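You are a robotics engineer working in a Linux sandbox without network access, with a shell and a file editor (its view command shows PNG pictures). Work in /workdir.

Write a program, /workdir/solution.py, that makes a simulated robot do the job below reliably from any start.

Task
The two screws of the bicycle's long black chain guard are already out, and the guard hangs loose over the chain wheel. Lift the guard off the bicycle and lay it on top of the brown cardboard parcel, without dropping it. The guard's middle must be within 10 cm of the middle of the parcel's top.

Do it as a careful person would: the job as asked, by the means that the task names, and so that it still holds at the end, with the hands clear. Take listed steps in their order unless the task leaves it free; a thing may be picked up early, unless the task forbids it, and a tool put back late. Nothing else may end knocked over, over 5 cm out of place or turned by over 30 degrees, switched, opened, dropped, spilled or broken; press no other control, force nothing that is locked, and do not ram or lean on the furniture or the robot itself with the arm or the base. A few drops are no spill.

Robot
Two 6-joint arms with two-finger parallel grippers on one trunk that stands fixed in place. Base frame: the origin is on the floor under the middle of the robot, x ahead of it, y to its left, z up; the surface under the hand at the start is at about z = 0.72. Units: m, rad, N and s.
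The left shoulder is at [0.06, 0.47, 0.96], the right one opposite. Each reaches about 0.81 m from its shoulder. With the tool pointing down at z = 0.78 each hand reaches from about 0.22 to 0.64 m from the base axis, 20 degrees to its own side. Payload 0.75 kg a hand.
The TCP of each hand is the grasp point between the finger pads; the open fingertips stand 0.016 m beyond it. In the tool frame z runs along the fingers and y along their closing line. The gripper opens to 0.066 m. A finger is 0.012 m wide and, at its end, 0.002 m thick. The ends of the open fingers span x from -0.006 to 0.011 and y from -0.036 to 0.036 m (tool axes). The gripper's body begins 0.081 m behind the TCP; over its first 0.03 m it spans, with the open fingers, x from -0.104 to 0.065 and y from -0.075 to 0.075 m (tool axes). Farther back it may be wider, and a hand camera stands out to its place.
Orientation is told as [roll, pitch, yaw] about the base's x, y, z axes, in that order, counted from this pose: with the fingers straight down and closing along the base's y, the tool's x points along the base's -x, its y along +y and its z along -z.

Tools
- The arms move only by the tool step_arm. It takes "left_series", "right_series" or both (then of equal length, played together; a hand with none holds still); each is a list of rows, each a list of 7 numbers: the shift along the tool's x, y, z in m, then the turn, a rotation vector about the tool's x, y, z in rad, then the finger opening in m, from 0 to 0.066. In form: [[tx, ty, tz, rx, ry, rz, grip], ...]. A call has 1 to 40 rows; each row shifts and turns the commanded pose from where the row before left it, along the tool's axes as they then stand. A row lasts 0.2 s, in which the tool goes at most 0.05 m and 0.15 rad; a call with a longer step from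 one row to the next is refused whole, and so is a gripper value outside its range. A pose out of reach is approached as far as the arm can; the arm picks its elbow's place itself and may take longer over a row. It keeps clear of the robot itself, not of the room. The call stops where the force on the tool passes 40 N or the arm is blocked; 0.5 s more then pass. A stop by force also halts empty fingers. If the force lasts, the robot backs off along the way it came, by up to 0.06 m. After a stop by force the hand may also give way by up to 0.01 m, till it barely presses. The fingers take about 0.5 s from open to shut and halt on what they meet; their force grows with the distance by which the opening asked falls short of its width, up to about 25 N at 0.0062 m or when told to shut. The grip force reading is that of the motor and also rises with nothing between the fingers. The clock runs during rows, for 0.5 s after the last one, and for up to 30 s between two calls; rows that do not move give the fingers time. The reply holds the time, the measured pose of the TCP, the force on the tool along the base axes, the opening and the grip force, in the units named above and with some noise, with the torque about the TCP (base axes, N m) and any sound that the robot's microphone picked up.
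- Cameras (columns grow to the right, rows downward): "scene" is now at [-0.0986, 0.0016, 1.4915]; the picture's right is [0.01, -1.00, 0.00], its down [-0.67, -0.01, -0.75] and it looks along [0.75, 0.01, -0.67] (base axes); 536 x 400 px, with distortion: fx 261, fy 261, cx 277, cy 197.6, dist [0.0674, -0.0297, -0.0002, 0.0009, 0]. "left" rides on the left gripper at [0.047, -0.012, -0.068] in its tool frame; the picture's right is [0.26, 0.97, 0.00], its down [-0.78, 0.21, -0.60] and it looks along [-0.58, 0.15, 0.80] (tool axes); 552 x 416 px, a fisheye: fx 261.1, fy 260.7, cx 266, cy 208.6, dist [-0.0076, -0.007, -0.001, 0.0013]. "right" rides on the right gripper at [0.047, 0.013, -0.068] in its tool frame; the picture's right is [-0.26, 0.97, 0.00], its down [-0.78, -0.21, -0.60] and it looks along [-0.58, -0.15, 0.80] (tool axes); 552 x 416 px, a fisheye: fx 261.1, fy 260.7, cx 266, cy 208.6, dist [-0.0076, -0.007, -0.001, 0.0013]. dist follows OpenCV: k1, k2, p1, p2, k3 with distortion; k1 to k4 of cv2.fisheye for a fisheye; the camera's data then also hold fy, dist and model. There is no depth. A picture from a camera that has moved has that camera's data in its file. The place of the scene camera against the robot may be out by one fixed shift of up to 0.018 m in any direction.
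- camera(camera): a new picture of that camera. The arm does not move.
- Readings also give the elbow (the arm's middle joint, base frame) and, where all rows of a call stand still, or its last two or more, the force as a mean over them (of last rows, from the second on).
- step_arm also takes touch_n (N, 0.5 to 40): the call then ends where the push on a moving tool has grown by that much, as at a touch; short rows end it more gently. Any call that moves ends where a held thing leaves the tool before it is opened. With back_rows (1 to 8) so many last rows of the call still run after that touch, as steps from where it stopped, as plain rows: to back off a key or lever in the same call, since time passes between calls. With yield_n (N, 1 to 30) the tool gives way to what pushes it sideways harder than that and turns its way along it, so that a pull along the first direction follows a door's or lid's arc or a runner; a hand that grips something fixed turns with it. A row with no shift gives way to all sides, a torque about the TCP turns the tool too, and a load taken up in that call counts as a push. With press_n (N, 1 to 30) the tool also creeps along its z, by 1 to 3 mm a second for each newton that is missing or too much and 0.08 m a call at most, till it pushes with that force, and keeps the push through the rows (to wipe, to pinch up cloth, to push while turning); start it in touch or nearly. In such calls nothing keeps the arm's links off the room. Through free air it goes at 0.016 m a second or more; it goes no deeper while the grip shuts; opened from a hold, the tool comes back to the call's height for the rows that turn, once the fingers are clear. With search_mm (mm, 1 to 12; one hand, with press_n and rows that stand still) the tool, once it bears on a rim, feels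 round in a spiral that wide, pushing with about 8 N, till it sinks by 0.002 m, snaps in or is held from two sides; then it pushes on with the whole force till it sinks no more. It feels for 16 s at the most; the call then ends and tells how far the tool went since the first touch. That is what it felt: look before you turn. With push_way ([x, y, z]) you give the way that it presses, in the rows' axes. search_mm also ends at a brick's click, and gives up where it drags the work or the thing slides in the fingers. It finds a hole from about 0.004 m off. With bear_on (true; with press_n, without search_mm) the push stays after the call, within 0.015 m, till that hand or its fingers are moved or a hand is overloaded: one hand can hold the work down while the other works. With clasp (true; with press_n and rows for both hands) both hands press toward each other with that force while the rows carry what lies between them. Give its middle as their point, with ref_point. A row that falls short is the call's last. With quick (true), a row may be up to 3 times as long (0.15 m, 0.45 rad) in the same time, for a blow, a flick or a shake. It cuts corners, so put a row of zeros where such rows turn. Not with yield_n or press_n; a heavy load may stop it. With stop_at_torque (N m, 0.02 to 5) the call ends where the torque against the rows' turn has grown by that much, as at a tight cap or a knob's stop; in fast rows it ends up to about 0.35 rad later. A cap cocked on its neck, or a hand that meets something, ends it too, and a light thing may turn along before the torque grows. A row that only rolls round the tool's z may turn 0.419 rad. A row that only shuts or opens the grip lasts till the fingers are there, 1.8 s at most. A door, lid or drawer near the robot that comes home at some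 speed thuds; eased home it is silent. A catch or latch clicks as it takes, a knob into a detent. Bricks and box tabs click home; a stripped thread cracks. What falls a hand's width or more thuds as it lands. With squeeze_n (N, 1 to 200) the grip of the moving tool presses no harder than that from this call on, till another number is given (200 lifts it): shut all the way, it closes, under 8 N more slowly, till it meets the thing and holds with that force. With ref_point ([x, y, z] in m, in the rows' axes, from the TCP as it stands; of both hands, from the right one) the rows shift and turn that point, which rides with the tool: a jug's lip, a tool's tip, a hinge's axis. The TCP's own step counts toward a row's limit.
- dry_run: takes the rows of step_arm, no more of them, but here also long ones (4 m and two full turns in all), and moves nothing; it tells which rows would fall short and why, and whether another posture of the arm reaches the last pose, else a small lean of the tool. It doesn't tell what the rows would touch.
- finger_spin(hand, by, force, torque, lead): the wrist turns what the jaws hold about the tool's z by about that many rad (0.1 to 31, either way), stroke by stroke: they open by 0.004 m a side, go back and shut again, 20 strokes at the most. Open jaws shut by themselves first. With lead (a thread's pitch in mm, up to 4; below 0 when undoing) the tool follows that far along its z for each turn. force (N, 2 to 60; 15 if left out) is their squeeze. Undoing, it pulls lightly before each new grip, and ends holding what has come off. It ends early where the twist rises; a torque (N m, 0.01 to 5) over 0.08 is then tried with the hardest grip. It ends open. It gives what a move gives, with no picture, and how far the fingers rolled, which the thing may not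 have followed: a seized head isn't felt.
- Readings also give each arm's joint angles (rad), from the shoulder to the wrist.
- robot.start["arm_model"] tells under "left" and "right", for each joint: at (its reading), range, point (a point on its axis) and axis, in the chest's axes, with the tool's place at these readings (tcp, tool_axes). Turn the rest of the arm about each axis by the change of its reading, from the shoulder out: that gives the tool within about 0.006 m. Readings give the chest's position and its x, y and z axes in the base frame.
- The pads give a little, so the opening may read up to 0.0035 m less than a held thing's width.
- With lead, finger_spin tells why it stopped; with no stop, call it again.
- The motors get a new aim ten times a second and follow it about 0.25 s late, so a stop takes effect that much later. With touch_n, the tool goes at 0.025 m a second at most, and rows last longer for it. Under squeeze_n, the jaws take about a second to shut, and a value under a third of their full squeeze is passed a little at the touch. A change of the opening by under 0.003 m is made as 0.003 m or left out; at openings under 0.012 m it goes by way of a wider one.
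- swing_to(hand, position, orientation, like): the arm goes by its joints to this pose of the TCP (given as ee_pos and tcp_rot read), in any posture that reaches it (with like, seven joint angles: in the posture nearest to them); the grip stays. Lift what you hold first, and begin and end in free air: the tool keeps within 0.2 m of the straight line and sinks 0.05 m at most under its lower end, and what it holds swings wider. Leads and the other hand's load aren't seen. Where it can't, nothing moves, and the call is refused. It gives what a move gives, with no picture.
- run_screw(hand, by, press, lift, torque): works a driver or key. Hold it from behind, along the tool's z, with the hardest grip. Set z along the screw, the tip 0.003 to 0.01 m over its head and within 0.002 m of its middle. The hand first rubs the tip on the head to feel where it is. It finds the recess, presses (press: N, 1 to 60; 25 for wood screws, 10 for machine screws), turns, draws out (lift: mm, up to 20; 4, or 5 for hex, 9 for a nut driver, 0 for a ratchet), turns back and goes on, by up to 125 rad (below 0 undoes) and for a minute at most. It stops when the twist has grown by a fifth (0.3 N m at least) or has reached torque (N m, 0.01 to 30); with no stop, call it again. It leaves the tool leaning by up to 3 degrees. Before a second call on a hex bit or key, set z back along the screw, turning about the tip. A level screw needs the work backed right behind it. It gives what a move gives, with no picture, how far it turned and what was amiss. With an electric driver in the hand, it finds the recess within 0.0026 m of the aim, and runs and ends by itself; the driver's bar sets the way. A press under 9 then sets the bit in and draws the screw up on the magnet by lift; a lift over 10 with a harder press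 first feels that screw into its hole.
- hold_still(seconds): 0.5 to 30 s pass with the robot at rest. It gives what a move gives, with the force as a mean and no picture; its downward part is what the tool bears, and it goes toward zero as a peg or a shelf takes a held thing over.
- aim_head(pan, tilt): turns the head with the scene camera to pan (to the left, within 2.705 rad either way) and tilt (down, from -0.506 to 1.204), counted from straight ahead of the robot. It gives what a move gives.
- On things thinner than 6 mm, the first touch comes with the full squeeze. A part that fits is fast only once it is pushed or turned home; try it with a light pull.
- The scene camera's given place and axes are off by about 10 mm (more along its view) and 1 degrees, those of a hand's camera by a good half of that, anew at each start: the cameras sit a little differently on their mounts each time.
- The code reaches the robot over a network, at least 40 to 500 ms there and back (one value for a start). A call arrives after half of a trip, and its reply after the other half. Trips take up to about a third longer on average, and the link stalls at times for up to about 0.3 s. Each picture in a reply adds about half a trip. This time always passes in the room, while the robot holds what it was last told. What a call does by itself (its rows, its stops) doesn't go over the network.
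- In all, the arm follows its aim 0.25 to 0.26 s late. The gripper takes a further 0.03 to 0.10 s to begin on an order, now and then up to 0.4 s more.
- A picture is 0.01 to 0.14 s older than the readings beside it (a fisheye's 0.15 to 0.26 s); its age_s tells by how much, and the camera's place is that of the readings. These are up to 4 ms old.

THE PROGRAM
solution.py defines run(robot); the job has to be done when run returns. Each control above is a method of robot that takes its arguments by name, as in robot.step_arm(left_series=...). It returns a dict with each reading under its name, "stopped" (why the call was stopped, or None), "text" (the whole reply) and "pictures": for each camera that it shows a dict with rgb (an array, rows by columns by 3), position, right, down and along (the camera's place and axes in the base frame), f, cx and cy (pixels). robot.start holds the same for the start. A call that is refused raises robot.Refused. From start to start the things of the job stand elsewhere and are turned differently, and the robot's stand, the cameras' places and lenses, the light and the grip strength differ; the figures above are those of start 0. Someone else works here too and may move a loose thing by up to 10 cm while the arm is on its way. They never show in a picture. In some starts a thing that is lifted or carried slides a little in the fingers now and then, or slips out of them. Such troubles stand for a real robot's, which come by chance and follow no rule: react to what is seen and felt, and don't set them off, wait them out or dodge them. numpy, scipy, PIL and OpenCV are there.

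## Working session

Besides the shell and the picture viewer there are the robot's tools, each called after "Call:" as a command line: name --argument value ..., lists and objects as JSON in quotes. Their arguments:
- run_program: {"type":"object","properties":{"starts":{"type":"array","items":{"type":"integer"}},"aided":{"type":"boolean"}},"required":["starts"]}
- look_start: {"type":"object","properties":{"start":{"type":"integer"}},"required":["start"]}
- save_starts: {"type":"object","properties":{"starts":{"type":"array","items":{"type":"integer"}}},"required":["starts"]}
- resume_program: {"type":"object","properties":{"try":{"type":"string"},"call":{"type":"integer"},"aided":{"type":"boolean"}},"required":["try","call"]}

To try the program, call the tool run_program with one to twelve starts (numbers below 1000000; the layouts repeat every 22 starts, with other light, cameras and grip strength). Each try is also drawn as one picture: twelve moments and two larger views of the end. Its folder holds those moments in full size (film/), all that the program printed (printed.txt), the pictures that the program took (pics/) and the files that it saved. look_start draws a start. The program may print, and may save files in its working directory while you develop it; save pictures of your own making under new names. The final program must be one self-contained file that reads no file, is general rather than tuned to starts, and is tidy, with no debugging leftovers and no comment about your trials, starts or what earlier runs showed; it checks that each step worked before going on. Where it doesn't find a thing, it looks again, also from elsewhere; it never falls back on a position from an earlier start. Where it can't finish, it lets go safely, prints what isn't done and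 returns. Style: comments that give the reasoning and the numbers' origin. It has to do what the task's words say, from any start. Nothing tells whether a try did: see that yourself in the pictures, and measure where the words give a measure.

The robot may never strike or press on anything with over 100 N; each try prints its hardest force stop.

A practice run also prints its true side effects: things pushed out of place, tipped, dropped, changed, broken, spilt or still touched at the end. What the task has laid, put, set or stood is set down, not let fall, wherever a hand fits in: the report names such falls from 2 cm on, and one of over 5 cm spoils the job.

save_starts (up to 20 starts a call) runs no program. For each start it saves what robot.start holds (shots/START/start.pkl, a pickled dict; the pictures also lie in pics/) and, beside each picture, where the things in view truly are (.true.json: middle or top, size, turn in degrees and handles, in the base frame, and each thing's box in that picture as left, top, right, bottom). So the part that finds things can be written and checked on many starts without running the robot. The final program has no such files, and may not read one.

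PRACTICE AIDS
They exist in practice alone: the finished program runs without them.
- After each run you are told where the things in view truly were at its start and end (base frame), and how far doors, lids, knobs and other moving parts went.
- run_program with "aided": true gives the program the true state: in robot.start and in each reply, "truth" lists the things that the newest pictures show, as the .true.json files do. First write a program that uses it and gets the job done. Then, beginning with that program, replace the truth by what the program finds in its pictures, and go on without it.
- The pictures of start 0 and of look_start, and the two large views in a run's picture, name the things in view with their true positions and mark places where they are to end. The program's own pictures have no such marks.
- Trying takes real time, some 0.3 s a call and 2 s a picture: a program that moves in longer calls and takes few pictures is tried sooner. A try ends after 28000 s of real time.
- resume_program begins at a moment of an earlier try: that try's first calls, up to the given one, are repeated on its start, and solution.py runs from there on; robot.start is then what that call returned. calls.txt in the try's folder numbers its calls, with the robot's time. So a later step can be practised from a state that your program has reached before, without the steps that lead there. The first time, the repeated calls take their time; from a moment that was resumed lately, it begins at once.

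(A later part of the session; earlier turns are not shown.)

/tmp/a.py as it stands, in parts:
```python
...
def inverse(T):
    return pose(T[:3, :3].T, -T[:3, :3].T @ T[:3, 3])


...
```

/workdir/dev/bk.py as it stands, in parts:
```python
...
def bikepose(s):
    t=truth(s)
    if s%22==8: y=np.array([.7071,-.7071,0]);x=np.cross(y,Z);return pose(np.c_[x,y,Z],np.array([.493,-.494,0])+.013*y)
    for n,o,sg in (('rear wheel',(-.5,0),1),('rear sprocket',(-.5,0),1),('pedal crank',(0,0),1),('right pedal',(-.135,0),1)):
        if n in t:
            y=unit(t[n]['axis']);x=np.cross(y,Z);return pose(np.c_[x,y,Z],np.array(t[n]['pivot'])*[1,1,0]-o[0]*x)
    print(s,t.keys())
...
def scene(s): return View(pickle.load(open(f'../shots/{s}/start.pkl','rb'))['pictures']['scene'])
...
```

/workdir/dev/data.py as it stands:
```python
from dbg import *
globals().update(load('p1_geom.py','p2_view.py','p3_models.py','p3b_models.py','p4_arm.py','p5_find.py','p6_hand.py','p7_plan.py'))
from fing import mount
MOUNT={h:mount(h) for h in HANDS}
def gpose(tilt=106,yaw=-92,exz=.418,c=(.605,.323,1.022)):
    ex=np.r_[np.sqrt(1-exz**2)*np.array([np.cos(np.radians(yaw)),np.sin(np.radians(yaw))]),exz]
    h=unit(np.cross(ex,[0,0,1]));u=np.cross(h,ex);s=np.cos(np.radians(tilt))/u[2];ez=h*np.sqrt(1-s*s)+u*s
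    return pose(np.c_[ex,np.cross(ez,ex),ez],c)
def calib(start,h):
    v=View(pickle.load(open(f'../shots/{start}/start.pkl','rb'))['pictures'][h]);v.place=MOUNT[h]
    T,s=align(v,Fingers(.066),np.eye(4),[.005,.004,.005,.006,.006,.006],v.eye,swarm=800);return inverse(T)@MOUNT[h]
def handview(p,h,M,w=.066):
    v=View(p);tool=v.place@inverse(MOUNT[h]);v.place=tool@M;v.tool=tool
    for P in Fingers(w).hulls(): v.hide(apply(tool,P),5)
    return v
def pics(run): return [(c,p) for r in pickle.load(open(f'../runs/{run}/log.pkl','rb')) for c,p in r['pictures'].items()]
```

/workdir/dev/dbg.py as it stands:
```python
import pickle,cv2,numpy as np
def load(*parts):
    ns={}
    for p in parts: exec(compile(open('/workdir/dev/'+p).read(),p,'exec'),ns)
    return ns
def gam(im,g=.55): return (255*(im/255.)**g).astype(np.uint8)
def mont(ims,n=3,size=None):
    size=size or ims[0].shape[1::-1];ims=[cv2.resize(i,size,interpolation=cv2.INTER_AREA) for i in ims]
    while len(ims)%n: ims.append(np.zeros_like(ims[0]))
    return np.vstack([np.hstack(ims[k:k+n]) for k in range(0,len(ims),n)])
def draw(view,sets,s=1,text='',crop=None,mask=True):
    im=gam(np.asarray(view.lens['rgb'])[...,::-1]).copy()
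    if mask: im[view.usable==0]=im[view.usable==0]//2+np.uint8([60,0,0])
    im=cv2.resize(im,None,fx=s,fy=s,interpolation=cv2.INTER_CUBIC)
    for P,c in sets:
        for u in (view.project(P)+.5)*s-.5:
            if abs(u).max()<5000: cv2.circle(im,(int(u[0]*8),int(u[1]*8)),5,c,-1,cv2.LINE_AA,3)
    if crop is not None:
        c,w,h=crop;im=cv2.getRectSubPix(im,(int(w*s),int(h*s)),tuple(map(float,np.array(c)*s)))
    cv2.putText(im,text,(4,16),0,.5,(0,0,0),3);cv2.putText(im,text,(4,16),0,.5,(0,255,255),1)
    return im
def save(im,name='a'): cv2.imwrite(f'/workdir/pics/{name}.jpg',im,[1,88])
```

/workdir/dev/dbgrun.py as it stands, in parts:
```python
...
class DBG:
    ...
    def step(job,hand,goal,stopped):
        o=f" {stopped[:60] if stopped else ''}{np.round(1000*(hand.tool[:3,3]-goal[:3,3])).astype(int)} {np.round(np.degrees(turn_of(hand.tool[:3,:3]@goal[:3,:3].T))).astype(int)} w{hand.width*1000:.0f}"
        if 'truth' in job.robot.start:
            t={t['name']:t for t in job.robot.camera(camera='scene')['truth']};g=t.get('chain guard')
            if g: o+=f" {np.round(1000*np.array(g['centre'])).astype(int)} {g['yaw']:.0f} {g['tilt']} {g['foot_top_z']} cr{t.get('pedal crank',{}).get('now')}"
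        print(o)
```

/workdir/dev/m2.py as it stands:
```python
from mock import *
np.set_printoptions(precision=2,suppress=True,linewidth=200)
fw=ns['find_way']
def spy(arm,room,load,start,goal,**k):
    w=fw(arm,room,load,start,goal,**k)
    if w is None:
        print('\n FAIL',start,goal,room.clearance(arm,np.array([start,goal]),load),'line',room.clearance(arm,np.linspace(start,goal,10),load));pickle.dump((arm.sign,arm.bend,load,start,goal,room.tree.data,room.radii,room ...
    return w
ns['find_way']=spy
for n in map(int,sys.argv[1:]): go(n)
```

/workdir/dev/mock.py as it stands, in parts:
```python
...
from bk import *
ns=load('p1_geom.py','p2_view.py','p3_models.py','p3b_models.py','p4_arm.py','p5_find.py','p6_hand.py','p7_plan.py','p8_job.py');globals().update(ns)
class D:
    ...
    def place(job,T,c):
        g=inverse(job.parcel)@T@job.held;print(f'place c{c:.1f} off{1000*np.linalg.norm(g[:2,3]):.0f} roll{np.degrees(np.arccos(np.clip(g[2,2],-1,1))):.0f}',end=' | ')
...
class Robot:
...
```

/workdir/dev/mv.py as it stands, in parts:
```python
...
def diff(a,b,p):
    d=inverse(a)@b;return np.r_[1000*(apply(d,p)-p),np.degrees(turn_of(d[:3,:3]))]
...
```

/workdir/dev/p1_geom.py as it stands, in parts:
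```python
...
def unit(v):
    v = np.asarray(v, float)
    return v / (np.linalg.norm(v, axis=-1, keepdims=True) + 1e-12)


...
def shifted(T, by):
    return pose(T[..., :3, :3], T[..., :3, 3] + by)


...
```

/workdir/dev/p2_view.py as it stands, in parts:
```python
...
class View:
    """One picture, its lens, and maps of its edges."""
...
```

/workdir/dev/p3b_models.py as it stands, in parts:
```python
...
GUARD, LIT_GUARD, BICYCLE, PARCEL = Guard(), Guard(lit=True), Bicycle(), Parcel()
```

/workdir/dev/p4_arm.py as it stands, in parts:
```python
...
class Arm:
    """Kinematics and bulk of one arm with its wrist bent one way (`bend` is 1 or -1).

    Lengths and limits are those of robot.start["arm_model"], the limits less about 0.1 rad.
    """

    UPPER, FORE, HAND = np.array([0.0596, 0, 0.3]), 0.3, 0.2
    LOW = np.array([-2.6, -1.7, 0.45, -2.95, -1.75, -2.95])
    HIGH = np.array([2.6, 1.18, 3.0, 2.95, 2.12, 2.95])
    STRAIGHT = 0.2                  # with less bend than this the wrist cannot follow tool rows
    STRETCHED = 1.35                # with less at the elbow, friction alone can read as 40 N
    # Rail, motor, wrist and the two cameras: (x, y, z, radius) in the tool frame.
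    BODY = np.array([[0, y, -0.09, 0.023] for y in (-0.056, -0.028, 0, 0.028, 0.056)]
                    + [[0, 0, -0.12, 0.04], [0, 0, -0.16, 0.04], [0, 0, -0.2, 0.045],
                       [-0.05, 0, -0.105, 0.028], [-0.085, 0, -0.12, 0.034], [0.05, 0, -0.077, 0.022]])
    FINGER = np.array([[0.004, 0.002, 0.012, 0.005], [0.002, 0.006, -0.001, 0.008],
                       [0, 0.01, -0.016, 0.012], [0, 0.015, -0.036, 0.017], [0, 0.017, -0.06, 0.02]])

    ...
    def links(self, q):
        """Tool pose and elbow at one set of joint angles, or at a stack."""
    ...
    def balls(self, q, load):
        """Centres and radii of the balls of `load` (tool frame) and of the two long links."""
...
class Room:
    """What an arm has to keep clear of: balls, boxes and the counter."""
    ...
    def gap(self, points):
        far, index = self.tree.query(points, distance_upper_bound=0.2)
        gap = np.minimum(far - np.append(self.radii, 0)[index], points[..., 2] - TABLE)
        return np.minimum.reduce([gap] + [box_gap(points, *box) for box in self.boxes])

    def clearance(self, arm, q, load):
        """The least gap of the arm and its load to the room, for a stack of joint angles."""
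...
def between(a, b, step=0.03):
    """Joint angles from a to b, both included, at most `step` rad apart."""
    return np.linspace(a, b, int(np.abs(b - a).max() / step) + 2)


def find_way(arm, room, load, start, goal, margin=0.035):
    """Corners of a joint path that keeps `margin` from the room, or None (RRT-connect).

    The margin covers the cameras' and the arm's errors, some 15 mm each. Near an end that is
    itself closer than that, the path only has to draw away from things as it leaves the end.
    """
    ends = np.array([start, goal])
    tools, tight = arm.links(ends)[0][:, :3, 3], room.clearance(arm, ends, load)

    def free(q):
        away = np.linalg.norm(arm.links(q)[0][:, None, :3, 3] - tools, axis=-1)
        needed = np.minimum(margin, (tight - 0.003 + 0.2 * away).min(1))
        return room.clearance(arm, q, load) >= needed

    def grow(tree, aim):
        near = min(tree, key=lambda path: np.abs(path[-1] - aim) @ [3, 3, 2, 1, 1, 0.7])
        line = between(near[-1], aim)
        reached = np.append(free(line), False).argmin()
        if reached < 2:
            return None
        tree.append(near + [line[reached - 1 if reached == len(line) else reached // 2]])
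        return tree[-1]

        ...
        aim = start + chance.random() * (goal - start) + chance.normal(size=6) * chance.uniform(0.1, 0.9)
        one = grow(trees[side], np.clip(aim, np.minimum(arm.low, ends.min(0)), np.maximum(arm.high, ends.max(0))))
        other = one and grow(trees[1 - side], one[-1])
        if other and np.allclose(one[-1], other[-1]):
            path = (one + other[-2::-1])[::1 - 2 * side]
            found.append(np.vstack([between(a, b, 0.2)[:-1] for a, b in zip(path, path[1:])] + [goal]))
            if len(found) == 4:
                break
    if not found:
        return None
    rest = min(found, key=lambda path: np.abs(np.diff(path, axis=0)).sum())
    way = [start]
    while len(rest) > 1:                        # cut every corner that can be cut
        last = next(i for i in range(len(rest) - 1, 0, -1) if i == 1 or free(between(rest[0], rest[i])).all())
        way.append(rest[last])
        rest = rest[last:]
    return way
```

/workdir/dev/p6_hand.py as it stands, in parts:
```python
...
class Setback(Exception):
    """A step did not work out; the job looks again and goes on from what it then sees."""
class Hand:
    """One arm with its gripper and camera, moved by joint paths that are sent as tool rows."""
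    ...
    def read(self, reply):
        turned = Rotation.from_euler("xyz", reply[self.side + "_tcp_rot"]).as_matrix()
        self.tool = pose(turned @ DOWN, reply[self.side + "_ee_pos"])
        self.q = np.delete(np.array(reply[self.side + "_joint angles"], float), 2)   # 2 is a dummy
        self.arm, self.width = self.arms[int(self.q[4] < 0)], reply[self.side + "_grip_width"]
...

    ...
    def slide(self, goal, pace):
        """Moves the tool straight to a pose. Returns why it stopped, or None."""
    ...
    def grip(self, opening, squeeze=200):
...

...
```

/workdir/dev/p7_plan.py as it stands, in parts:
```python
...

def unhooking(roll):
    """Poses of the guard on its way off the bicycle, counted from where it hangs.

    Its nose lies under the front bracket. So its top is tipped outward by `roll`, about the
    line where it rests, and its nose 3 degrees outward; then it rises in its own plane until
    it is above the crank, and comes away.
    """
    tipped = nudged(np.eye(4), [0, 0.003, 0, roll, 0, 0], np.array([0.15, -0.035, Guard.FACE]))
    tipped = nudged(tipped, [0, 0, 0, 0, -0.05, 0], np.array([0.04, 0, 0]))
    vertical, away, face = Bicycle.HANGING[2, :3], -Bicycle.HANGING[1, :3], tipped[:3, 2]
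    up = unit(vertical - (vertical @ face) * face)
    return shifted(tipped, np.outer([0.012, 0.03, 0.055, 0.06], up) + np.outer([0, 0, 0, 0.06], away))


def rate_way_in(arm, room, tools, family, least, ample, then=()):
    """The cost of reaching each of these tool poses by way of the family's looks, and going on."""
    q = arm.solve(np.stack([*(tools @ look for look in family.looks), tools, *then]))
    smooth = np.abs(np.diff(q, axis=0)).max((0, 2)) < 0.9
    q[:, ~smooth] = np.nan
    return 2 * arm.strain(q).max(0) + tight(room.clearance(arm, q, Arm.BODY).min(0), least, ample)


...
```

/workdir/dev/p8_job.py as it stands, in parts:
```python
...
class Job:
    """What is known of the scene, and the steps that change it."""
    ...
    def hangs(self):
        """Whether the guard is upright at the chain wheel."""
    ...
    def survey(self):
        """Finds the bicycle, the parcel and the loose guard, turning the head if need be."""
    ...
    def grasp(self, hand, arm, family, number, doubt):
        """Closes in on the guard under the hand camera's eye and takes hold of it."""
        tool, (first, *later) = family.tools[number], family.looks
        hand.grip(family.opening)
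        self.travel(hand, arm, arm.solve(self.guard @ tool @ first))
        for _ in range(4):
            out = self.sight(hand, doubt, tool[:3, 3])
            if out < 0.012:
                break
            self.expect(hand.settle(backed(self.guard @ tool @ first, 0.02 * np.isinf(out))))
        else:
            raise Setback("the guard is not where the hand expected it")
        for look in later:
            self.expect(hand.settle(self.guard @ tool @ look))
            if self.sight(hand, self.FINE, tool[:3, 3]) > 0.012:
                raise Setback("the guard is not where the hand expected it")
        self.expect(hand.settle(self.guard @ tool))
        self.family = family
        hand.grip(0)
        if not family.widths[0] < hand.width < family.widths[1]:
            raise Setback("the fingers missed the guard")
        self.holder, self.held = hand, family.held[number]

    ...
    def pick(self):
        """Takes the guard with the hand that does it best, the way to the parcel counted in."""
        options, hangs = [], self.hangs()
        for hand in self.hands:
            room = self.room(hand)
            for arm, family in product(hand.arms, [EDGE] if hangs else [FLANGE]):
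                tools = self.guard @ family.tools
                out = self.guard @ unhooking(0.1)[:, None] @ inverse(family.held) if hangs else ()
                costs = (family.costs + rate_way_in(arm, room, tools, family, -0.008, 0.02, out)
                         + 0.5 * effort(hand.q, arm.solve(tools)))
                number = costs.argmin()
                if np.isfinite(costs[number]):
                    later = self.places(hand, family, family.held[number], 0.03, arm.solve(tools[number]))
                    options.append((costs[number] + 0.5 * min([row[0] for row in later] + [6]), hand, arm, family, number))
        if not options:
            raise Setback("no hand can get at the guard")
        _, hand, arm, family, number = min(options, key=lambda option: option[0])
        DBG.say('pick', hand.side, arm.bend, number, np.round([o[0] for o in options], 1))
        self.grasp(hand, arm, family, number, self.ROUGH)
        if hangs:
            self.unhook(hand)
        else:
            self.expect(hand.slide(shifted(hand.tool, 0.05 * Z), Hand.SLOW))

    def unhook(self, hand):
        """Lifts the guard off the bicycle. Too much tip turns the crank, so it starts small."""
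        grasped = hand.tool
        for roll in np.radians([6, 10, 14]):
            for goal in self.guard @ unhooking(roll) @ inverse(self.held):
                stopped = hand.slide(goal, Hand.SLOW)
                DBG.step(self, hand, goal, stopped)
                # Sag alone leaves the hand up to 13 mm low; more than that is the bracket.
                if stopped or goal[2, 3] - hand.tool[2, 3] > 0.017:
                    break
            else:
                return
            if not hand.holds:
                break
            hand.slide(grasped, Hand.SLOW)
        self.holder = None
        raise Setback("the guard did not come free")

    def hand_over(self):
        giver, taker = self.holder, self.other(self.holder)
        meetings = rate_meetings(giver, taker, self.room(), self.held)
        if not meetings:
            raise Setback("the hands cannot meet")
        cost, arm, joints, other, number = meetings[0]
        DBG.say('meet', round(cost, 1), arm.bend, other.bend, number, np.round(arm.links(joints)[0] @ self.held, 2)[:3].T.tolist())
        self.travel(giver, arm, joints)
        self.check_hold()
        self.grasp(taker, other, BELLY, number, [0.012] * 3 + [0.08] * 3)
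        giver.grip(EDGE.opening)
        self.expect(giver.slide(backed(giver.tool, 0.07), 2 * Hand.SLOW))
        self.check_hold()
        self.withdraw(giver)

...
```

Call:
run_program --starts '[9,31,53,75]' --aided true

```text
start 9: the program ran to its end; ended at 49 s after 30 calls; force stops 1, the hardest at 40 N; side effects: chain guard is still touched; picture: runs/034_start9/film.png
truly, at the start (base frame, m): chain guard middle [0.705, 0.223, 1.022], turned -92.0 degrees; parcel middle [0.556, -0.077, 0.795], turned -148.0 degrees; stand catch middle [0.68, 0.631, 1.092], turned to -0.0 degrees (shut 0.0, open 90.0); rear guard bracket middle [0.699, 0.337, 1.11], turned to 0.0 degrees (shut 0.0, open 0.0); front wheel middle [0.722, -0.521, 1.063], turned to -0.6 degrees (shut 0.0, open 360.0); rear sprocket middle [0.715, 0.597, 1.112], turned to -2.3 degrees (shut 0.0, open 360.0); right pedal middle [0.612, 0.232, 0.942], turned to 0.0 degrees (shut 0.0, open 360.0)
truly, at the end (base frame, m): chain guard middle [0.67, 0.21, 1.069], turned -95.0 degrees; parcel middle [0.556, -0.077, 0.795], turned -148.0 degrees; rear brake stirrup middle [0.759, 0.242, 1.053], slid to -0.0 (shut 0.0, open 0.004); pedal crank middle [0.749, 0.097, 1.058], turned to -1.4 degrees (shut 0.0, open 360.0); right pedal middle [0.612, 0.231, 0.941], turned to 0.0 degrees (shut 0.0, open 360.0); long brake rod middle [0.739, -0.085, 1.269], slid to -0.0 (shut -0.001, open 0.005); bicycle middle [0.762, 0.324, 1.34], turned -90.0 degrees; left pedal middle [0.911, -0.037, 1.175], turned to 0.0 degrees (shut 0.0, open 360.0); rear sprocket middle [0.715, 0.597, 1.112], turned to -3.3 degrees (shut 0.0, open 360.0); rear wheel middle [0.762, 0.597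, 1.112], turned to 0.0 degrees (shut 0.0, open 360.0); front wheel middle [0.722, -0.521, 1.062], turned to -0.6 degrees (shut 0.0, open 360.0)
truly, parts that move: stand catch turns from 0 (shut) to 90 (open) degrees: -0 at the start, -0 to -0 on the way, -0 at the end; rear guard bracket turns from 0 (shut) to 0 (open) degrees: 0 at the start, 0 to 0 on the way, -0 at the end; front wheel turns from 0 (shut) to 360 (open) degrees: -0.6 at the start, -0.6 to -0.6 on the way, -0.6 at the end; rear sprocket turns from 0 (shut) to 360 (open) degrees: -2.3 at the start, -3.7 to -2.3 on the way, -3.3 at the end; right pedal turns from 0 (shut) to 360 (open) degrees: 0 at the start, 0 to 0 on the way, 0 at the end; rear brake stirrup slides from 0 (shut) to 4 (open) mm: -0 at the start, -0 to -0 on the way, -0 at the end; pedal crank turns from 0 (shut) to 360 (open) degrees: -1 at the start, -1.5 to -1 on the way, -1.4 at the end; rear wheel turns from 0 (shut) to 360 (open) degrees: 0 at the start, 0 to 0 on the way, 0 at the end
[0] survey [ 706  228 1030] [567 -78]
variant ((6, 15, 15), (12, 30, 15), (15, 45, 200), (15, 60, 200))
 [  1   6 -10] [0 1 1] w40 [ 705  223 1022] -92 106 [0.866, 1.178] cr-1.5
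 [ 1  3 -6] [1 0 0] w38 [ 705  219 1042] -93 110 [0.901, 1.182] cr-1.5
 [-2  0 -3] [0 1 0] w30 [ 715  206 1059] -95 127 [0.887, 1.23] cr-1.5
 [ 0  0 -6] [0 1 0] w29 [ 714  206 1072] -95 127 [0.902, 1.242] cr-1.4
 [ 5  3 -9] [1 0 1] w29 [ 670  210 1069] -95 128 [0.901, 1.236] cr-1.4
[1] hold 0.83 43,54,2 z21,-96,-17

start 31: the program ran to its end; ended at 50 s after 29 calls; force stops 0; side effects: chain guard is still touched; picture: runs/034_start31/film.png
truly, at the start (base frame, m): chain guard middle [0.705, 0.223, 1.022], turned -92.0 degrees; parcel middle [0.556, -0.077, 0.795], turned -148.0 degrees; stand catch middle [0.68, 0.631, 1.092], turned to -0.0 degrees (shut 0.0, open 90.0); rear guard bracket middle [0.699, 0.337, 1.11], turned to 0.0 degrees (shut 0.0, open 0.0); front wheel middle [0.722, -0.521, 1.063], turned to -0.6 degrees (shut 0.0, open 360.0); rear sprocket middle [0.715, 0.597, 1.112], turned to -2.3 degrees (shut 0.0, open 360.0); right pedal middle [0.612, 0.232, 0.942], turned to 0.0 degrees (shut 0.0, open 360.0)
truly, at the end (base frame, m): chain guard middle [0.663, 0.208, 1.078], turned -92.0 degrees; parcel middle [0.556, -0.077, 0.795], turned -148.0 degrees; rear brake stirrup middle [0.759, 0.242, 1.053], slid to -0.0 (shut 0.0, open 0.004); pedal crank middle [0.749, 0.097, 1.058], turned to -3.6 degrees (shut 0.0, open 360.0); right pedal middle [0.612, 0.226, 0.936], turned to 0.0 degrees (shut 0.0, open 360.0); long brake rod middle [0.739, -0.085, 1.269], slid to -0.0 (shut -0.001, open 0.005); bicycle middle [0.762, 0.324, 1.34], turned -90.0 degrees; left pedal middle [0.911, -0.032, 1.18], turned to 0.0 degrees (shut 0.0, open 360.0); rear sprocket middle [0.715, 0.597, 1.113], turned to -8.7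 degrees (shut 0.0, open 360.0); front wheel middle [0.722, -0.521, 1.062], turned to -0.6 degrees (shut 0.0, open 360.0); rear wheel middle [0.762, 0.597, 1.112], turned to 0.0 degrees (shut 0.0, open 360.0)
truly, parts that move: stand catch turns from 0 (shut) to 90 (open) degrees: -0 at the start, -0 to -0 on the way, -0 at the end; rear guard bracket turns from 0 (shut) to 0 (open) degrees: 0 at the start, 0 to 0 on the way, -0 at the end; front wheel turns from 0 (shut) to 360 (open) degrees: -0.6 at the start, -0.6 to -0.6 on the way, -0.6 at the end; rear sprocket turns from 0 (shut) to 360 (open) degrees: -2.3 at the start, -8.8 to -2.3 on the way, -8.7 at the end; right pedal turns from 0 (shut) to 360 (open) degrees: 0 at the start, 0 to 0 on the way, 0 at the end; rear brake stirrup slides from 0 (shut) to 4 (open) mm: -0 at the start, -0 to -0 on the way, -0 at the end; pedal crank turns from 0 (shut) to 360 (open) degrees: -1 at the start, -3.7 to -1 on the way, -3.6 at the end; rear wheel turns from 0 (shut) to 360 (open) degrees: 0 at the start, 0 to 0 on the way, 0 at the end
[0] survey [ 702  224 1023] [558 -82]
variant ((0, 15, 15), (0, 30, 15), (12, 45, 200), (15, 60, 200))
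 [  2   1 -13] [0 1 0] w41 [ 705  223 1021] -92 107 [0.865, 1.178] cr-2.4
 [  2   2 -20] [1 2 0] w38 [ 706  224 1025] -93 109 [0.872, 1.178] cr-3.1
 [-2 -1 -7] [ 1  1 -1] w35 [ 704  213 1056] -94 116 [0.92, 1.191] cr-3.7
 [ 0 -6  2] [-1  0  0] w31 [ 713  200 1079] -93 128 [0.926, 1.232] cr-3.6
 [1 1 0] [0 0 1] w31 [ 664  209 1078] -92 128 [0.927, 1.228] cr-3.6
[1] hold 0.78 44,59,0 z32,-95,-0

start 53: the program ran to its end; ended at 50 s after 30 calls; force stops 0; side effects: chain guard is still touched; picture: runs/034_start53/film.png
truly, at the start (base frame, m): chain guard middle [0.705, 0.223, 1.022], turned -92.0 degrees; parcel middle [0.556, -0.077, 0.795], turned -148.0 degrees; stand catch middle [0.68, 0.631, 1.092], turned to -0.0 degrees (shut 0.0, open 90.0); rear guard bracket middle [0.699, 0.337, 1.11], turned to 0.0 degrees (shut 0.0, open 0.0); front wheel middle [0.722, -0.521, 1.063], turned to -0.6 degrees (shut 0.0, open 360.0); rear sprocket middle [0.715, 0.597, 1.112], turned to -2.3 degrees (shut 0.0, open 360.0); right pedal middle [0.612, 0.232, 0.942], turned to 0.0 degrees (shut 0.0, open 360.0)
truly, at the end (base frame, m): chain guard middle [0.672, 0.206, 1.058], turned -96.0 degrees; parcel middle [0.556, -0.077, 0.795], turned -148.0 degrees; rear brake stirrup middle [0.759, 0.242, 1.053], slid to -0.0 (shut 0.0, open 0.004); pedal crank middle [0.749, 0.097, 1.058], turned to -1.7 degrees (shut 0.0, open 360.0); right pedal middle [0.612, 0.23, 0.94], turned to 0.0 degrees (shut 0.0, open 360.0); long brake rod middle [0.739, -0.085, 1.269], slid to -0.0 (shut -0.001, open 0.005); bicycle middle [0.762, 0.324, 1.34], turned -90.0 degrees; left pedal middle [0.911, -0.036, 1.176], turned to 0.0 degrees (shut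 0.0, open 360.0); rear sprocket middle [0.715, 0.597, 1.112], turned to -4.0 degrees (shut 0.0, open 360.0); front wheel middle [0.722, -0.521, 1.062], turned to -0.6 degrees (shut 0.0, open 360.0); rear wheel middle [0.761, 0.597, 1.112], turned to 0.0 degrees (shut 0.0, open 360.0)
truly, parts that move: stand catch turns from 0 (shut) to 90 (open) degrees: -0 at the start, -0 to -0 on the way, -0 at the end; rear guard bracket turns from 0 (shut) to 0 (open) degrees: 0 at the start, 0 to 0 on the way, -0 at the end; front wheel turns from 0 (shut) to 360 (open) degrees: -0.6 at the start, -0.6 to -0.6 on the way, -0.6 at the end; rear sprocket turns from 0 (shut) to 360 (open) degrees: -2.3 at the start, -4 to -2.3 on the way, -4 at the end; right pedal turns from 0 (shut) to 360 (open) degrees: 0 at the start, 0 to 0 on the way, 0 at the end; rear brake stirrup slides from 0 (shut) to 4 (open) mm: -0 at the start, -0 to -0 on the way, -0 at the end; pedal crank turns from 0 (shut) to 360 (open) degrees: -1 at the start, -1.7 to -1 on the way, -1.7 at the end; rear wheel turns from 0 (shut) to 360 (open) degrees: 0 at the start, 0 to 0 on the way, 0 at the end
[0] survey [ 695  218 1015] [549 -82]
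variant ((6, 15, 20), (12, 30, 20), (15, 45, 20), (15, 60, 20))
 [  1   7 -12] [1 2 1] w40 [ 705  223 1022] -92 107 [0.866, 1.178] cr-1.6
 [ 0  4 -6] [1 1 0] w37 [ 706  221 1041] -93 111 [0.901, 1.18] cr-1.7
 stopped in row 6 (left[ -4 -11   3] [-1  0 -1] w32 [ 715  190 1049] -95 121 [0.865, 1.234] cr-1.7
 [  0  -3 -11] [0 1 0] w32 [ 716  198 1052] -94 121 [0.869, 1.235] cr-1.7
 [ 4  1 -9] [1 1 0] w31 [ 672  206 1058] -96 125 [0.884, 1.232] cr-1.7
[1] hold 0.76 44,63,1 z20,-98,-0

start 75: the program ran to its end; ended at 56 s after 32 calls; force stops 2, the hardest at 40 N; side effects: chain guard is still touched; picture: runs/034_start75/film.png
truly, at the start (base frame, m): chain guard middle [0.705, 0.223, 1.022], turned -92.0 degrees; parcel middle [0.556, -0.077, 0.795], turned -148.0 degrees; stand catch middle [0.68, 0.631, 1.092], turned to -0.0 degrees (shut 0.0, open 90.0); rear guard bracket middle [0.699, 0.337, 1.11], turned to 0.0 degrees (shut 0.0, open 0.0); front wheel middle [0.722, -0.521, 1.063], turned to -0.6 degrees (shut 0.0, open 360.0); rear sprocket middle [0.715, 0.597, 1.112], turned to -2.3 degrees (shut 0.0, open 360.0); right pedal middle [0.612, 0.232, 0.942], turned to 0.0 degrees (shut 0.0, open 360.0)
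truly, at the end (base frame, m): chain guard middle [0.674, 0.217, 1.057], turned -94.0 degrees; parcel middle [0.556, -0.077, 0.795], turned -148.0 degrees; pedal crank middle [0.748, 0.097, 1.058], turned to -25.5 degrees (shut 0.0, open 360.0); right pedal middle [0.612, 0.172, 0.896], turned to 0.0 degrees (shut 0.0, open 360.0); long brake rod middle [0.738, -0.085, 1.269], slid to -0.0 (shut -0.001, open 0.005); left pedal middle [0.911, 0.022, 1.22], turned to 0.0 degrees (shut 0.0, open 360.0); bicycle middle [0.761, 0.324, 1.34], turned -90.0 degrees; rear sprocket middle [0.715, 0.597, 1.112], turned to -61.1 degrees (shut 0.0, open 360.0); rear wheel middle [0.761, 0.597, 1.112], turned to 0.0 degrees (shut 0.0, open 360.0); front wheel middle [0.721, -0.521, 1.062], turned to -0.6 degrees (shut 0.0, open 360.0); stand catch middle [0.68, 0.631, 1.092], turned to -0.0 degrees (shut 0.0, open 90.0)
truly, parts that move: stand catch turns from 0 (shut) to 90 (open) degrees: -0 at the start, -0 to -0 on the way, -0 at the end; rear guard bracket turns from 0 (shut) to 0 (open) degrees: 0 at the start, 0 to 0 on the way, -0 at the end; front wheel turns from 0 (shut) to 360 (open) degrees: -0.6 at the start, -0.6 to -0.6 on the way, -0.6 at the end; rear sprocket turns from 0 (shut) to 360 (open) degrees: -2.3 at the start, -61.1 to -2.3 on the way, -61.1 at the end; right pedal turns from 0 (shut) to 360 (open) degrees: 0 at the start, 0 to 0 on the way, 0 at the end; rear brake stirrup slides from 0 (shut) to 4 (open) mm: -0 at the start, -0 to -0 on the way, -0 at the end; pedal crank turns from 0 (shut) to 360 (open) degrees: -1 at the start, -25.5 to -1 on the way, -25.5 at the end; rear wheel turns from 0 (shut) to 360 (open) degrees: 0 at the start, 0 to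 0 on the way, 0 at the end
[0] survey [ 704  228 1031] [560 -71]
variant ((0, 15, 15), (0, 30, 15), (0, 45, 15), (8, 55, 200))
 [  1   2 -12] [0 1 0] w41 [ 705  223 1022] -92 107 [0.865, 1.178] cr-2.2
 [  1   0 -14] [1 2 0] w37 [ 706  223 1030] -93 111 [0.882, 1.178] cr-2.8
 [  0  -6 -16] [ 1  2 -1] w36 [ 705  218 1043] -93 113 [0.901, 1.185] cr-2.8
 [ -1  -1 -20] [ 2  2 -1] w35 [ 704  216 1050] -94 116 [0.912, 1.188] cr-2.8
 [  5  -1 -17] [0 2 0] w31 [ 675  217 1057] -94 132 [0.922, 1.192] cr-25.5
[1] hold 0.82 43,61,0 z34,-94,4
```

```bash
cd /workdir/dev; cp -r /workdir/dev /workdir/dev_bak1 2>/dev/null; python3 - <<'E'
import re
s=open('p7_plan.py').read()
a=s.index('def unhooking(roll):');b=s.index('def rate_way_in')
s=s[:a]+'''def unhooking(guard, bicycle):
    """Shifts of the hand that take the guard off the bicycle, counted from the grasp.

    The plate hangs 20 mm deep behind the crank arm, so it rises in its own plane before it
    comes away. The front bracket holds the nose down until the guard has slid some 15 mm
    forward, and it can only do that once its middle is off the crank's boss.
    """
    ahead, up, away = bicycle[:3, 0], unit(Z - guard[2, 2] * guard[:3, 2]), -bicycle[:3, 1]
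    return np.array([[0, 15, 0], [0, 30, 0], [12, 45, 0], [15, 60, 0], [15, 60, 55]]) / 1000 @ [ahead, up, away]


'''+s[b:]
open('p7_plan.py','w').write(s)
s=open('p8_job.py').read()
s=s.replace("out = self.guard @ unhooking(0.1)[:, None] @ inverse(family.held) if hangs else ()","out = [shifted(tools, by) for by in unhooking(self.guard, self.bicycle)] if hangs else ()")
a=s.index('    def unhook(self, hand):');b=s.index('    def hand_over')
s=s[:a]+'''    def unhook(self, hand):
        """Lifts the guard off the bicycle, the tool keeping its attitude."""
        grasped = hand.tool
        *rising, ahead, top, away = shifted(grasped, unhooking(self.guard, self.bicycle))
        for goal in rising:     # the light grip lets the guard pivot while its nose is held down
            stopped = hand.slide(goal, Hand.SLOW)
            DBG.step(self, hand, goal, stopped)
        hand.grip(0)
        stopped = hand.slide(ahead, Hand.SLOW)
        DBG.step(self, hand, ahead, stopped)
        for more in np.outer([0, 0.008, 0.016], self.bicycle[:3, 0]):
            stopped = hand.slide(shifted(top, more), Hand.SLOW)
            DBG.step(self, hand, shifted(top, more), stopped)
            # Held by the bicycle it sits askew in the fingers; once free, they shut to its 30 mm.
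            if hand.width < 0.033:
                stopped = hand.slide(shifted(away, more), Hand.SLOW)
                DBG.step(self, hand, shifted(away, more), stopped)
                if not stopped:
                    return
                break
        hand.slide(rising[1], Hand.SLOW)
        hand.slide(grasped, Hand.SLOW)
        self.holder = None
        raise Setback("the guard did not come free")

'''+s[b:]
s=s.replace('''        self.family = family
        hand.grip(0)
''','''        self.family = family
        hand.grip(0, 15 if self.hangs() else 200)
''')
open('p8_job.py','w').write(s)
E
(python3 mock.py 0 1 2 3 4 5 6 7 8 9 10 > /tmp/a.txt 2>&1 &  python3 mock.py 11 12 13 14 15 16 17 18 19 20 21 > /tmp/b.txt 2>&1; wait); cut -c1-230 /tmp/a.txt /tmp/b.txt
```

```text
0: pick left 1 41 [1.5 2.1] | place c2.1 off0 roll30 | swing place c0.7 off0 roll30 | swing rows 268 7s
1: pick left 1 71 [4.1 6.3] | meet 2.1 1 1 4 [[0.66, -0.3, -0.69], [0.09, 0.94, -0.33], [0.75, 0.15, 0.65], [0.3, -0.14, 1.19]] | place c1.6 off0 roll140 | place c0.8 off0 roll140 | rows 344 12s
2: pick left 1 41 [1.7 2.7] | place c2.5 off20 roll30 | swing place c1.0 off20 roll30 | swing rows 267 7s
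3: pick left 1 75 [5.8 6.4] | place c5.1 off57 roll35 | place c4.7 off57 roll35 | rows 201 5s
4: pick left 1 44 [2.7 4.2] | place c3.6 off20 roll30 | SETBACK there is no free way for the arm rows 95 17s
5: SETBACK no hand can get at the guard rows 0 3s
6: pick left 1 44 [1.9 2.3] | place c2.7 off20 roll35 | swing place c1.5 off20 roll35 | swing rows 220 6s
7: pick left 1 50 [5.3 5.8] | SETBACK there is no free way for the arm rows 4 6s
8: pick right 1 78 [3.7 5. ] | SETBACK the parcel is out of reach rows 58 6s
9: pick left 1 74 [4.  4.6] | place c4.6 off20 roll35 | place c4.0 off20 roll35 | rows 221 5s
10: pick left 1 41 [1.6 2.3] | place c2.4 off0 roll35 | place c1.8 off0 roll35 | rows 225 8s
11: pick left 1 42 [2.7 3.4] | place c4.7 off28 roll30 | swing place c3.3 off28 roll30 | swing rows 251 11s
12: pick left 1 45 [ 3.7  5.3  9.3 11.5] | place c6.0 off28 roll30 | SETBACK there is no free way for the arm rows 95 15s
13: pick left 1 46 [2.  2.8] | place c2.5 off28 roll35 | place c2.1 off28 roll35 | rows 224 5s
14: pick left 1 44 [3.2 6.1] | place c4.7 off0 roll40 | place c3.9 off0 roll40 | rows 207 11s
15: pick left 1 41 [2.6 3.7] | place c4.2 off20 roll35 | SETBACK there is no free way for the arm rows 95 17s
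16: pick left 1 41 [2.  2.9] | place c3.1 off20 roll40 | place c2.2 off20 roll40 | rows 215 10s
17: pick left 1 48 [4.5 4.7] | meet 2.0 1 1 4 [[0.59, -0.12, 0.8], [0.03, 0.99, 0.12], [-0.8, -0.05, 0.59], [0.34, -0.03, 1.33]] | place c1.6 off0 roll130 | place c1.0 off0 roll130 | rows 299 8s
18: pick left 1 44 [3.9 4.8] | meet 2.0 1 1 3 [[0.87, -0.08, 0.48], [0.3, 0.86, -0.4], [-0.39, 0.5, 0.78], [0.29, -0.08, 1.17]] | place c1.3 off0 roll140 | place c0.6 off0 roll140 | rows 351 15s
19: pick left 1 71 [4.6 5.6] | meet 2.1 1 1 4 [[0.66, -0.3, -0.69], [0.09, 0.94, -0.33], [0.75, 0.15, 0.65], [0.3, -0.14, 1.19]] | place c1.4 off0 roll140 | place c0.7 off0 roll140 | rows 353 9s
20: pick left 1 74 [3.4 4. ] | place c4.3 off28 roll35 | place c3.8 off28 roll35 | rows 202 5s
21: pick left 1 42 [1.9 2.3] | place c3.0 off28 roll35 | NAN NAN place c3.4 off28 roll35 | NAN NAN NAN NAN SETBACK the arm stopped: out of reach rows 158 10s
```

```bash
cd /workdir/dev; (python3 m2.py 4 12 > /tmp/a.txt 2>&1 &  python3 m2.py 15 7 > /tmp/b.txt 2>&1; wait); cut -c1-260 /tmp/a.txt /tmp/b.txt; python3 - <<'E'
from bk import *
ims=[]
for s in (4,12,15,7,5,8):
    v=scene(s);ims.append(draw(v,[],mask=False,text=str(s)))
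save(mont(ims,3))
E
```

```text
4: pick left 1 44 [2.7 4.2] | place c3.6 off20 roll30 | 
 FAIL [ 0.72  0.23  1.31 -0.13  0.63 -0.73] [ 1.14  0.64  1.32  1.91 -0.68 -0.12] [0.03 0.03] line [ 0.03  0.   -0.01  0.04  0.01  0.   -0.01 -0.02  0.    0.03]
SETBACK there is no free way for the arm rows 95 15s
12: pick left 1 45 [ 3.7  5.3  9.3 11.5] | place c6.0 off28 roll30 | 
 FAIL [ 0.9   0.23  1.31 -0.33  0.62 -0.43] [ 1.25  0.72  1.18  1.96 -0.82 -0.17] [0.04 0.02] line [ 0.04  0.01  0.    0.05  0.05  0.02 -0.   -0.01 -0.01  0.02]
SETBACK there is no free way for the arm rows 95 14s
15: pick left 1 41 [2.6 3.7] | place c4.2 off20 roll35 | 
 FAIL [ 0.58 -0.12  1.7  -0.15  0.7  -0.78] [ 0.96  0.33  1.76  1.91 -0.54  0.01] [0.03 0.02] line [ 0.03 -0.01 -0.01  0.   -0.01  0.01 -0.01 -0.02 -0.    0.02]
SETBACK there is no free way for the arm rows 95 16s
7: pick left 1 50 [5.3 5.8] | 
 FAIL [ 0.25  0.24  2.53 -0.    0.39  0.24] [ 0.94  0.35  1.51 -1.45  0.83  1.01] [-0.02  0.06] line [-0.02 -0.05 -0.03 -0.02 -0.01 -0.02 -0.01  0.    0.03  0.06]
SETBACK there is no free way for the arm rows 4 6s
```

View /workdir/dev/pics/a.jpg

```text
The path /workdir/dev/pics/a.jpg does not exist. Please provide a valid path.
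```

```bash
cd /workdir/dev; grep -n "def save\|def mont\|def draw" -A4 dbg.py data.py | head -40; ls -t /workdir/pics | head -3
```

```text
dbg.py:7:def mont(ims,n=3,size=None):
dbg.py-8-    size=size or ims[0].shape[1::-1];ims=[cv2.resize(i,size,interpolation=cv2.INTER_AREA) for i in ims]
dbg.py-9-    while len(ims)%n: ims.append(np.zeros_like(ims[0]))
dbg.py-10-    return np.vstack([np.hstack(ims[k:k+n]) for k in range(0,len(ims),n)])
dbg.py:11:def draw(view,sets,s=1,text='',crop=None,mask=True):
dbg.py-12-    im=gam(np.asarray(view.lens['rgb'])[...,::-1]).copy()
dbg.py-13-    if mask: im[view.usable==0]=im[view.usable==0]//2+np.uint8([60,0,0])
dbg.py-14-    im=cv2.resize(im,None,fx=s,fy=s,interpolation=cv2.INTER_CUBIC)
dbg.py-15-    for P,c in sets:
--
dbg.py:22:def save(im,name='a'): cv2.imwrite(f'/workdir/pics/{name}.jpg',im,[1,88])
a.jpg
c.jpg
b.jpg
```

View /workdir/pics/a.jpg

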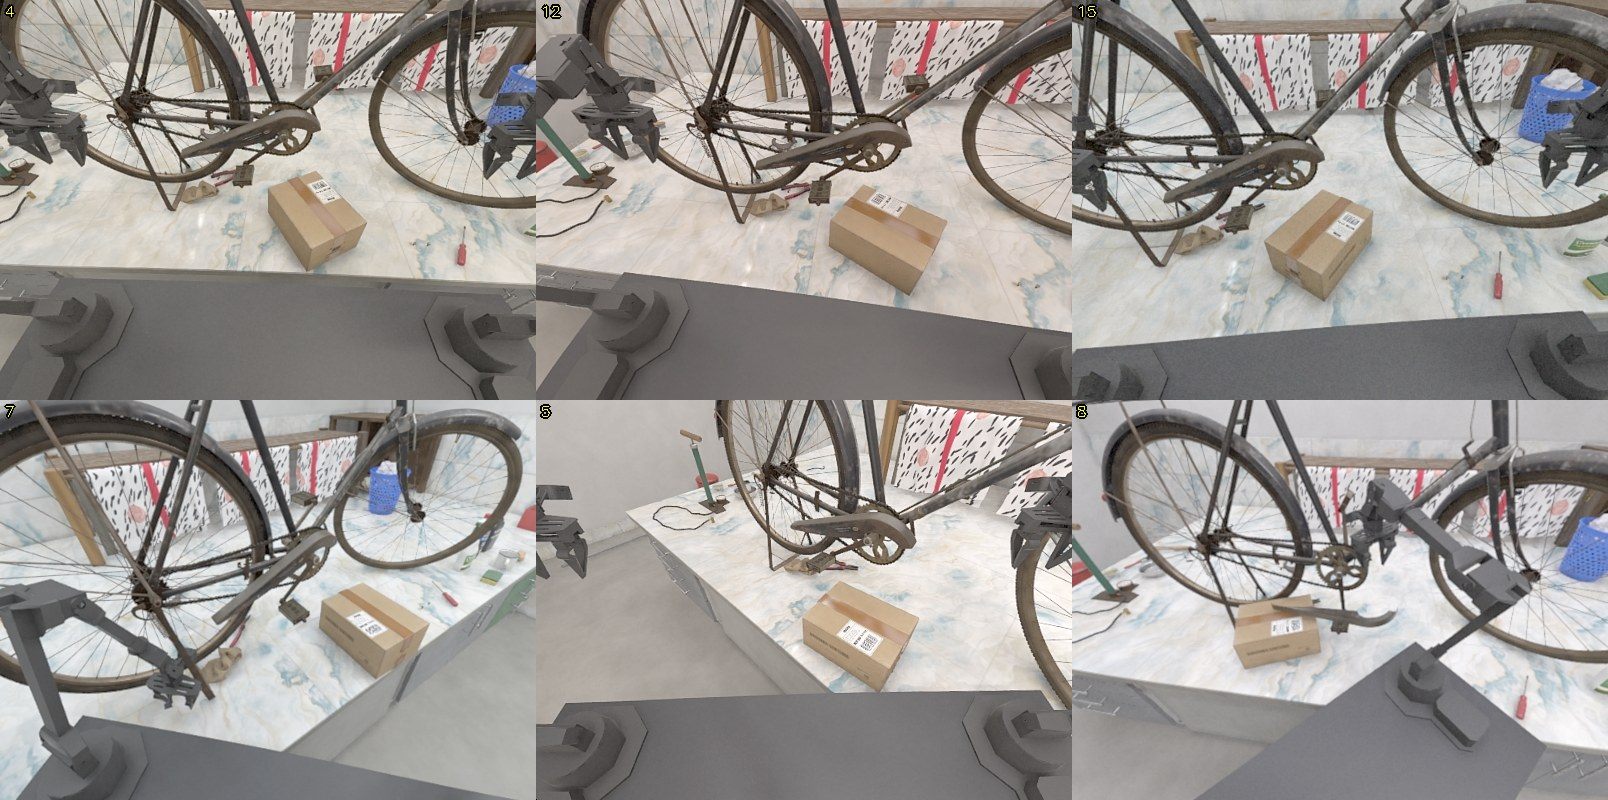

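```bash
cd /workdir/dev; cat > r1.py <<'E'
from mock import *
np.set_printoptions(precision=2,suppress=True,linewidth=200)
def prob(n):
    sign,bend,load,start,goal,data,radii,boxes=pickle.load(open(f'/tmp/f{n}.pkl','rb'))
    room=Room(np.c_[data,radii],boxes[2:]);return Arm('left' if sign<0 else 'right',bend),room,load,start,goal
if __name__=='__main__':
  for n in (4,12,15):
    arm,room,load,start,goal=prob(n);rng=np.random.default_rng(0)
    q=start+rng.random((3000,1))*(goal-start)+rng.normal(size=(3000,6))*.5
    q=np.clip(q,Arm.LOW,Arm.HIGH);t=time.time();c=room.clearance(arm,q,load);print(n,len(load),'ms/conf',(time.time()-t)/3,'free',(c>.035).mean(),(c>.02).mean())
    for e in (start,goal):
        q=e+rng.normal(size=(1000,6))*.1;c=room.clearance(arm,q,load);print('  near',(c>.035).mean(),c.max())
        ce,r=arm.balls(e[None],load);g=room.gap(ce)[0]-r;print('  gap',g.min(),g.argmin(),ce[0,g.argmin()],'own',(np.linalg.norm(ce[:, :-12, None] - ce[:, None, -10:], axis=-1).min(-1)-r[:-12]-.02).min())
E
python3 r1.py
```

```text
4 94 ms/conf 0.29694342613220215 free 0.27 0.31066666666666665
  near 0.309 0.06357142857142861
  gap 0.030661793024982047 47 [0.56 0.04 1.09] own 0.06357142857142856
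  near 0.027 0.06357142857142856
  gap 0.031439252701756834 42 [0.59 0.02 0.93] own 0.06357142857142853
12 94 ms/conf 0.2368472417195638 free 0.239 0.275
  near 0.36 0.06357142857142864
  gap 0.039145981435068075 41 [ 0.53 -0.17  1.13] own 0.06357142857142858
  near 0.018 0.06357142857142853
  gap 0.01976805734581489 36 [0.49 0.02 0.93] own 0.06357142857142856
15 94 ms/conf 0.32959723472595215 free 0.262 0.3
  near 0.233 0.06357142857142864
  gap 0.028507884196863457 47 [0.51 0.17 1.08] own 0.06357142857142856
  near 0.008 0.039577991941685514
  gap 0.017085186344021213 75 [0.53 0.22 0.96] own 0.0635714285714285
```

```bash
cd /workdir/dev; python3 - <<'E'
s=open('p4_arm.py').read()
a=s.index('    def grow(tree, aim):');b=s.index('    if not found:')
s=s[:a]+'''    def escape(end):
        """A first branch for a tree: small steps, each the one that gains most room."""
        tree, room_now = [[end]], room.clearance(arm, end, load)
        while room_now < 2 * margin and len(tree) < 15:
            steps = tree[-1][-1] + unit(chance.normal(size=(150, 6))) * 0.25 / LEVERS
            steps = np.clip(steps, low, high)
            gaps = np.where(free(steps), room.clearance(arm, steps, load), -np.inf)
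            if gaps.max() < room_now + 0.001:
                break
            room_now = gaps.max()
            tree.append(tree[-1] + [steps[gaps.argmax()]])
        return tree

    def grow(tree, aim):
        near = min(tree, key=lambda path: np.abs(path[-1] - aim) @ LEVERS)
        line = between(near[-1], aim)
        reached = np.append(free(line), False).argmin()
        if reached < 2:
            return None
        tree.append(near + [line[reached - 1 if reached == len(line) else reached // 2]])
        return tree[-1]

    if free(between(start, goal)).all():
        return [start, goal]
    trees, found = [escape(end) for end in ends], []
    first, last = (tree[-1][-1] for tree in trees)
    for attempt in range(600):
        side = attempt % 2
        aim = first + chance.random() * (last - first) + chance.normal(size=6) * chance.uniform(0.1, 0.9)
        one = grow(trees[side], np.clip(aim, low, high))
        other = one and grow(trees[1 - side], one[-1])
        if other and np.allclose(one[-1], other[-1]):
            path = (one + other[-2::-1])[::1 - 2 * side]
            found.append(np.vstack([between(a, b, 0.2)[:-1] for a, b in zip(path, path[1:])] + [goal]))
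            if len(found) == 4:
                break
'''+s[b:]
s=s.replace('''    ends = np.array([start, goal])
''','''    ends, chance = np.array([start, goal]), np.random.default_rng(0)
    low, high = np.minimum(arm.low, ends.min(0)), np.maximum(arm.high, ends.max(0))
''').replace('LEVERS','Arm.LEVERS').replace('''    STRAIGHT = 0.2 ''','''    LEVERS = np.array([5, 5, 4, 2, 2, 2])       # about how far a rad moves the load (dm)
    STRAIGHT = 0.2 ''')
open('p4_arm.py','w').write(s)
E
cat > r2.py <<'E'
from r1 import *
for n in (4,12,15,7):
    arm,room,load,start,goal=prob(n);t=time.time();w=find_way(arm,room,load,start,goal)
    print(n,round(time.time()-t,1),None if w is None else (len(w),np.abs(np.diff(w,axis=0)).sum().round(1),np.abs(goal-start).sum().round(1)))
    if w is not None: print(np.c_[w,arm.links(np.array(w))[0][:,:3,3],room.clearance(arm,np.array(w),load)])
    if n==7:
        ce,r=arm.balls(start[None],load);g=room.gap(ce)[0]-r;print([(i,g[i].round(3),ce[0,i]) for i in np.argsort(g)[:4]],len(load),room.tree.data[room.tree.query(ce[0,g.argmin()])[1]])
E
python3 r2.py
```

```text
4 10.9 None
12 11.4 None
15 10.6 None
7 2.1 None
[(np.int64(10), np.float64(-0.023), array([0.29, 0.36, 0.85])), (np.int64(17), np.float64(-0.015), array([0.29, 0.41, 0.96])), (np.int64(19), np.float64(-0.011), array([0.38, 0.41, 0.88])), (np.int64(9), np.float64(-0.008), array([0.29, 0.37, 0.82]))] 21 [0.3  0.35 0.85]
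```

```bash
cd /workdir/dev; cat > r3.py <<'E'
from r1 import *
import inspect
src=open('p4_arm.py').read();src=src[src.index('def find_way'):]
src=src.replace("    for attempt in range(600):","    for t in trees: print(np.c_[t[-1],arm.links(np.array(t[-1]))[0][:,:3,3],room.clearance(arm,np.array(t[-1]),load)][[0,-1]],len(t))\n    print(room.clearance(arm,np.linspace(first,last,14),load))\n    for attempt in range(600):").replace("    if not found:","    print([len(t) for t in trees],[np.ptp([p[-1] for p in t],axis=0) for t in trees])\n    if not found:")
exec(src,ns)
for n in (4,15,7):
    arm,room,load,start,goal=prob(n);w=ns['find_way'](arm,room,load,start,goal)
E
python3 r3.py
```

```text
[[ 0.72  0.23  1.31 -0.13  0.63 -0.73  0.52  0.09  1.13  0.03]
 [ 0.72  0.18  1.29  0.05  0.63 -0.76  0.49  0.08  1.17  0.06]] 3
[[ 1.14  0.64  1.32  1.91 -0.68 -0.12  0.43 -0.05  0.95  0.03]
 [ 1.14  0.64  1.33  1.98 -0.66 -0.22  0.42 -0.06  0.94  0.04]] 2
[ 0.06  0.03 -0.    0.02  0.06  0.04  0.01  0.02  0.   -0.01 -0.02 -0.01 -0.01  0.04]
[247, 21] [array([2.84, 1.91, 1.73, 4.  , 2.12, 3.8 ]), array([0.08, 0.09, 0.18, 0.3 , 0.23, 0.31])]
[[ 0.58 -0.12  1.7  -0.15  0.7  -0.78  0.47  0.23  1.13  0.03]
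 [ 0.58 -0.17  1.67  0.02  0.69 -0.81  0.45  0.21  1.17  0.06]] 3
[[ 0.96  0.33  1.76  1.91 -0.54  0.01  0.45  0.08  0.96  0.02]
 [ 1.    0.34  1.76  1.95 -0.47  0.03  0.43  0.05  0.95  0.04]] 2
[ 0.06  0.01 -0.02  0.02  0.02  0.01  0.01  0.01 -0.   -0.01 -0.01 -0.01 -0.    0.04]
[223, 29] [array([2.9 , 1.81, 2.09, 3.94, 2.07, 2.8 ]), array([0.12, 0.17, 0.32, 0.36, 0.34, 0.15])]
[[ 0.25  0.24  2.53 -0.    0.39  0.24  0.29  0.41  0.76 -0.02]
 [ 0.19  0.18  2.66 -0.08  0.25 -0.03  0.27  0.43  0.76  0.02]] 7
[[ 0.94  0.35  1.51 -1.45  0.83  1.01  0.51  0.09  1.08  0.06]
 [ 0.92  0.35  1.49 -1.51  0.76  1.    0.52  0.09  1.1   0.06]] 2
[ 0.02 -0.01 -0.03 -0.05 -0.03 -0.02 -0.01 -0.01 -0.02 -0.02 -0.01  0.01  0.03  0.06]
[69, 193] [array([0.48, 0.42, 0.35, 0.5 , 0.28, 0.54]), array([1.13, 1.78, 1.68, 2.66, 1.92, 3.39])]
```

```bash
cd /workdir/dev; cat > r4.py <<'E'
from mock import *
ims=[]
for n in (7,5):
    rb=Robot(n);job=Job(rb);job.survey();B=bikepose(n);print(n,job.bicycle[:2,3].round(3),B[:2,3].round(3),np.degrees(np.arctan2(job.bicycle[1,0],job.bicycle[0,0])).round(1),np.degrees(np.arctan2(B[1,0],B[0,0])).round(1),job.guard[:3,3].round(3),job.parcel[:2,3].round(3))
    for c in ('scene','left' if n==7 else 'right'):
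        v=View(rb.start['pictures'][c]);P=BICYCLE.balls(job.bicycle)[::3,:3];P=P[(P-v.eye)@v.place[:3,2]>.03]
        ims.append(draw(v,[(P,(0,255,0))],s=1.4,mask=False))
save(mont(ims,2))
E
python3 r4.py
```

```text
7 [0.742 0.113] [0.753 0.112] -44.2 -45.0 [0.622 0.161 1.032] [ 0.7   -0.174]
5 [ 0.63 -0.24] [ 0.607 -0.258] -132.5 -135.0 [ 0.679 -0.105  1.025] [ 0.419 -0.154]
```

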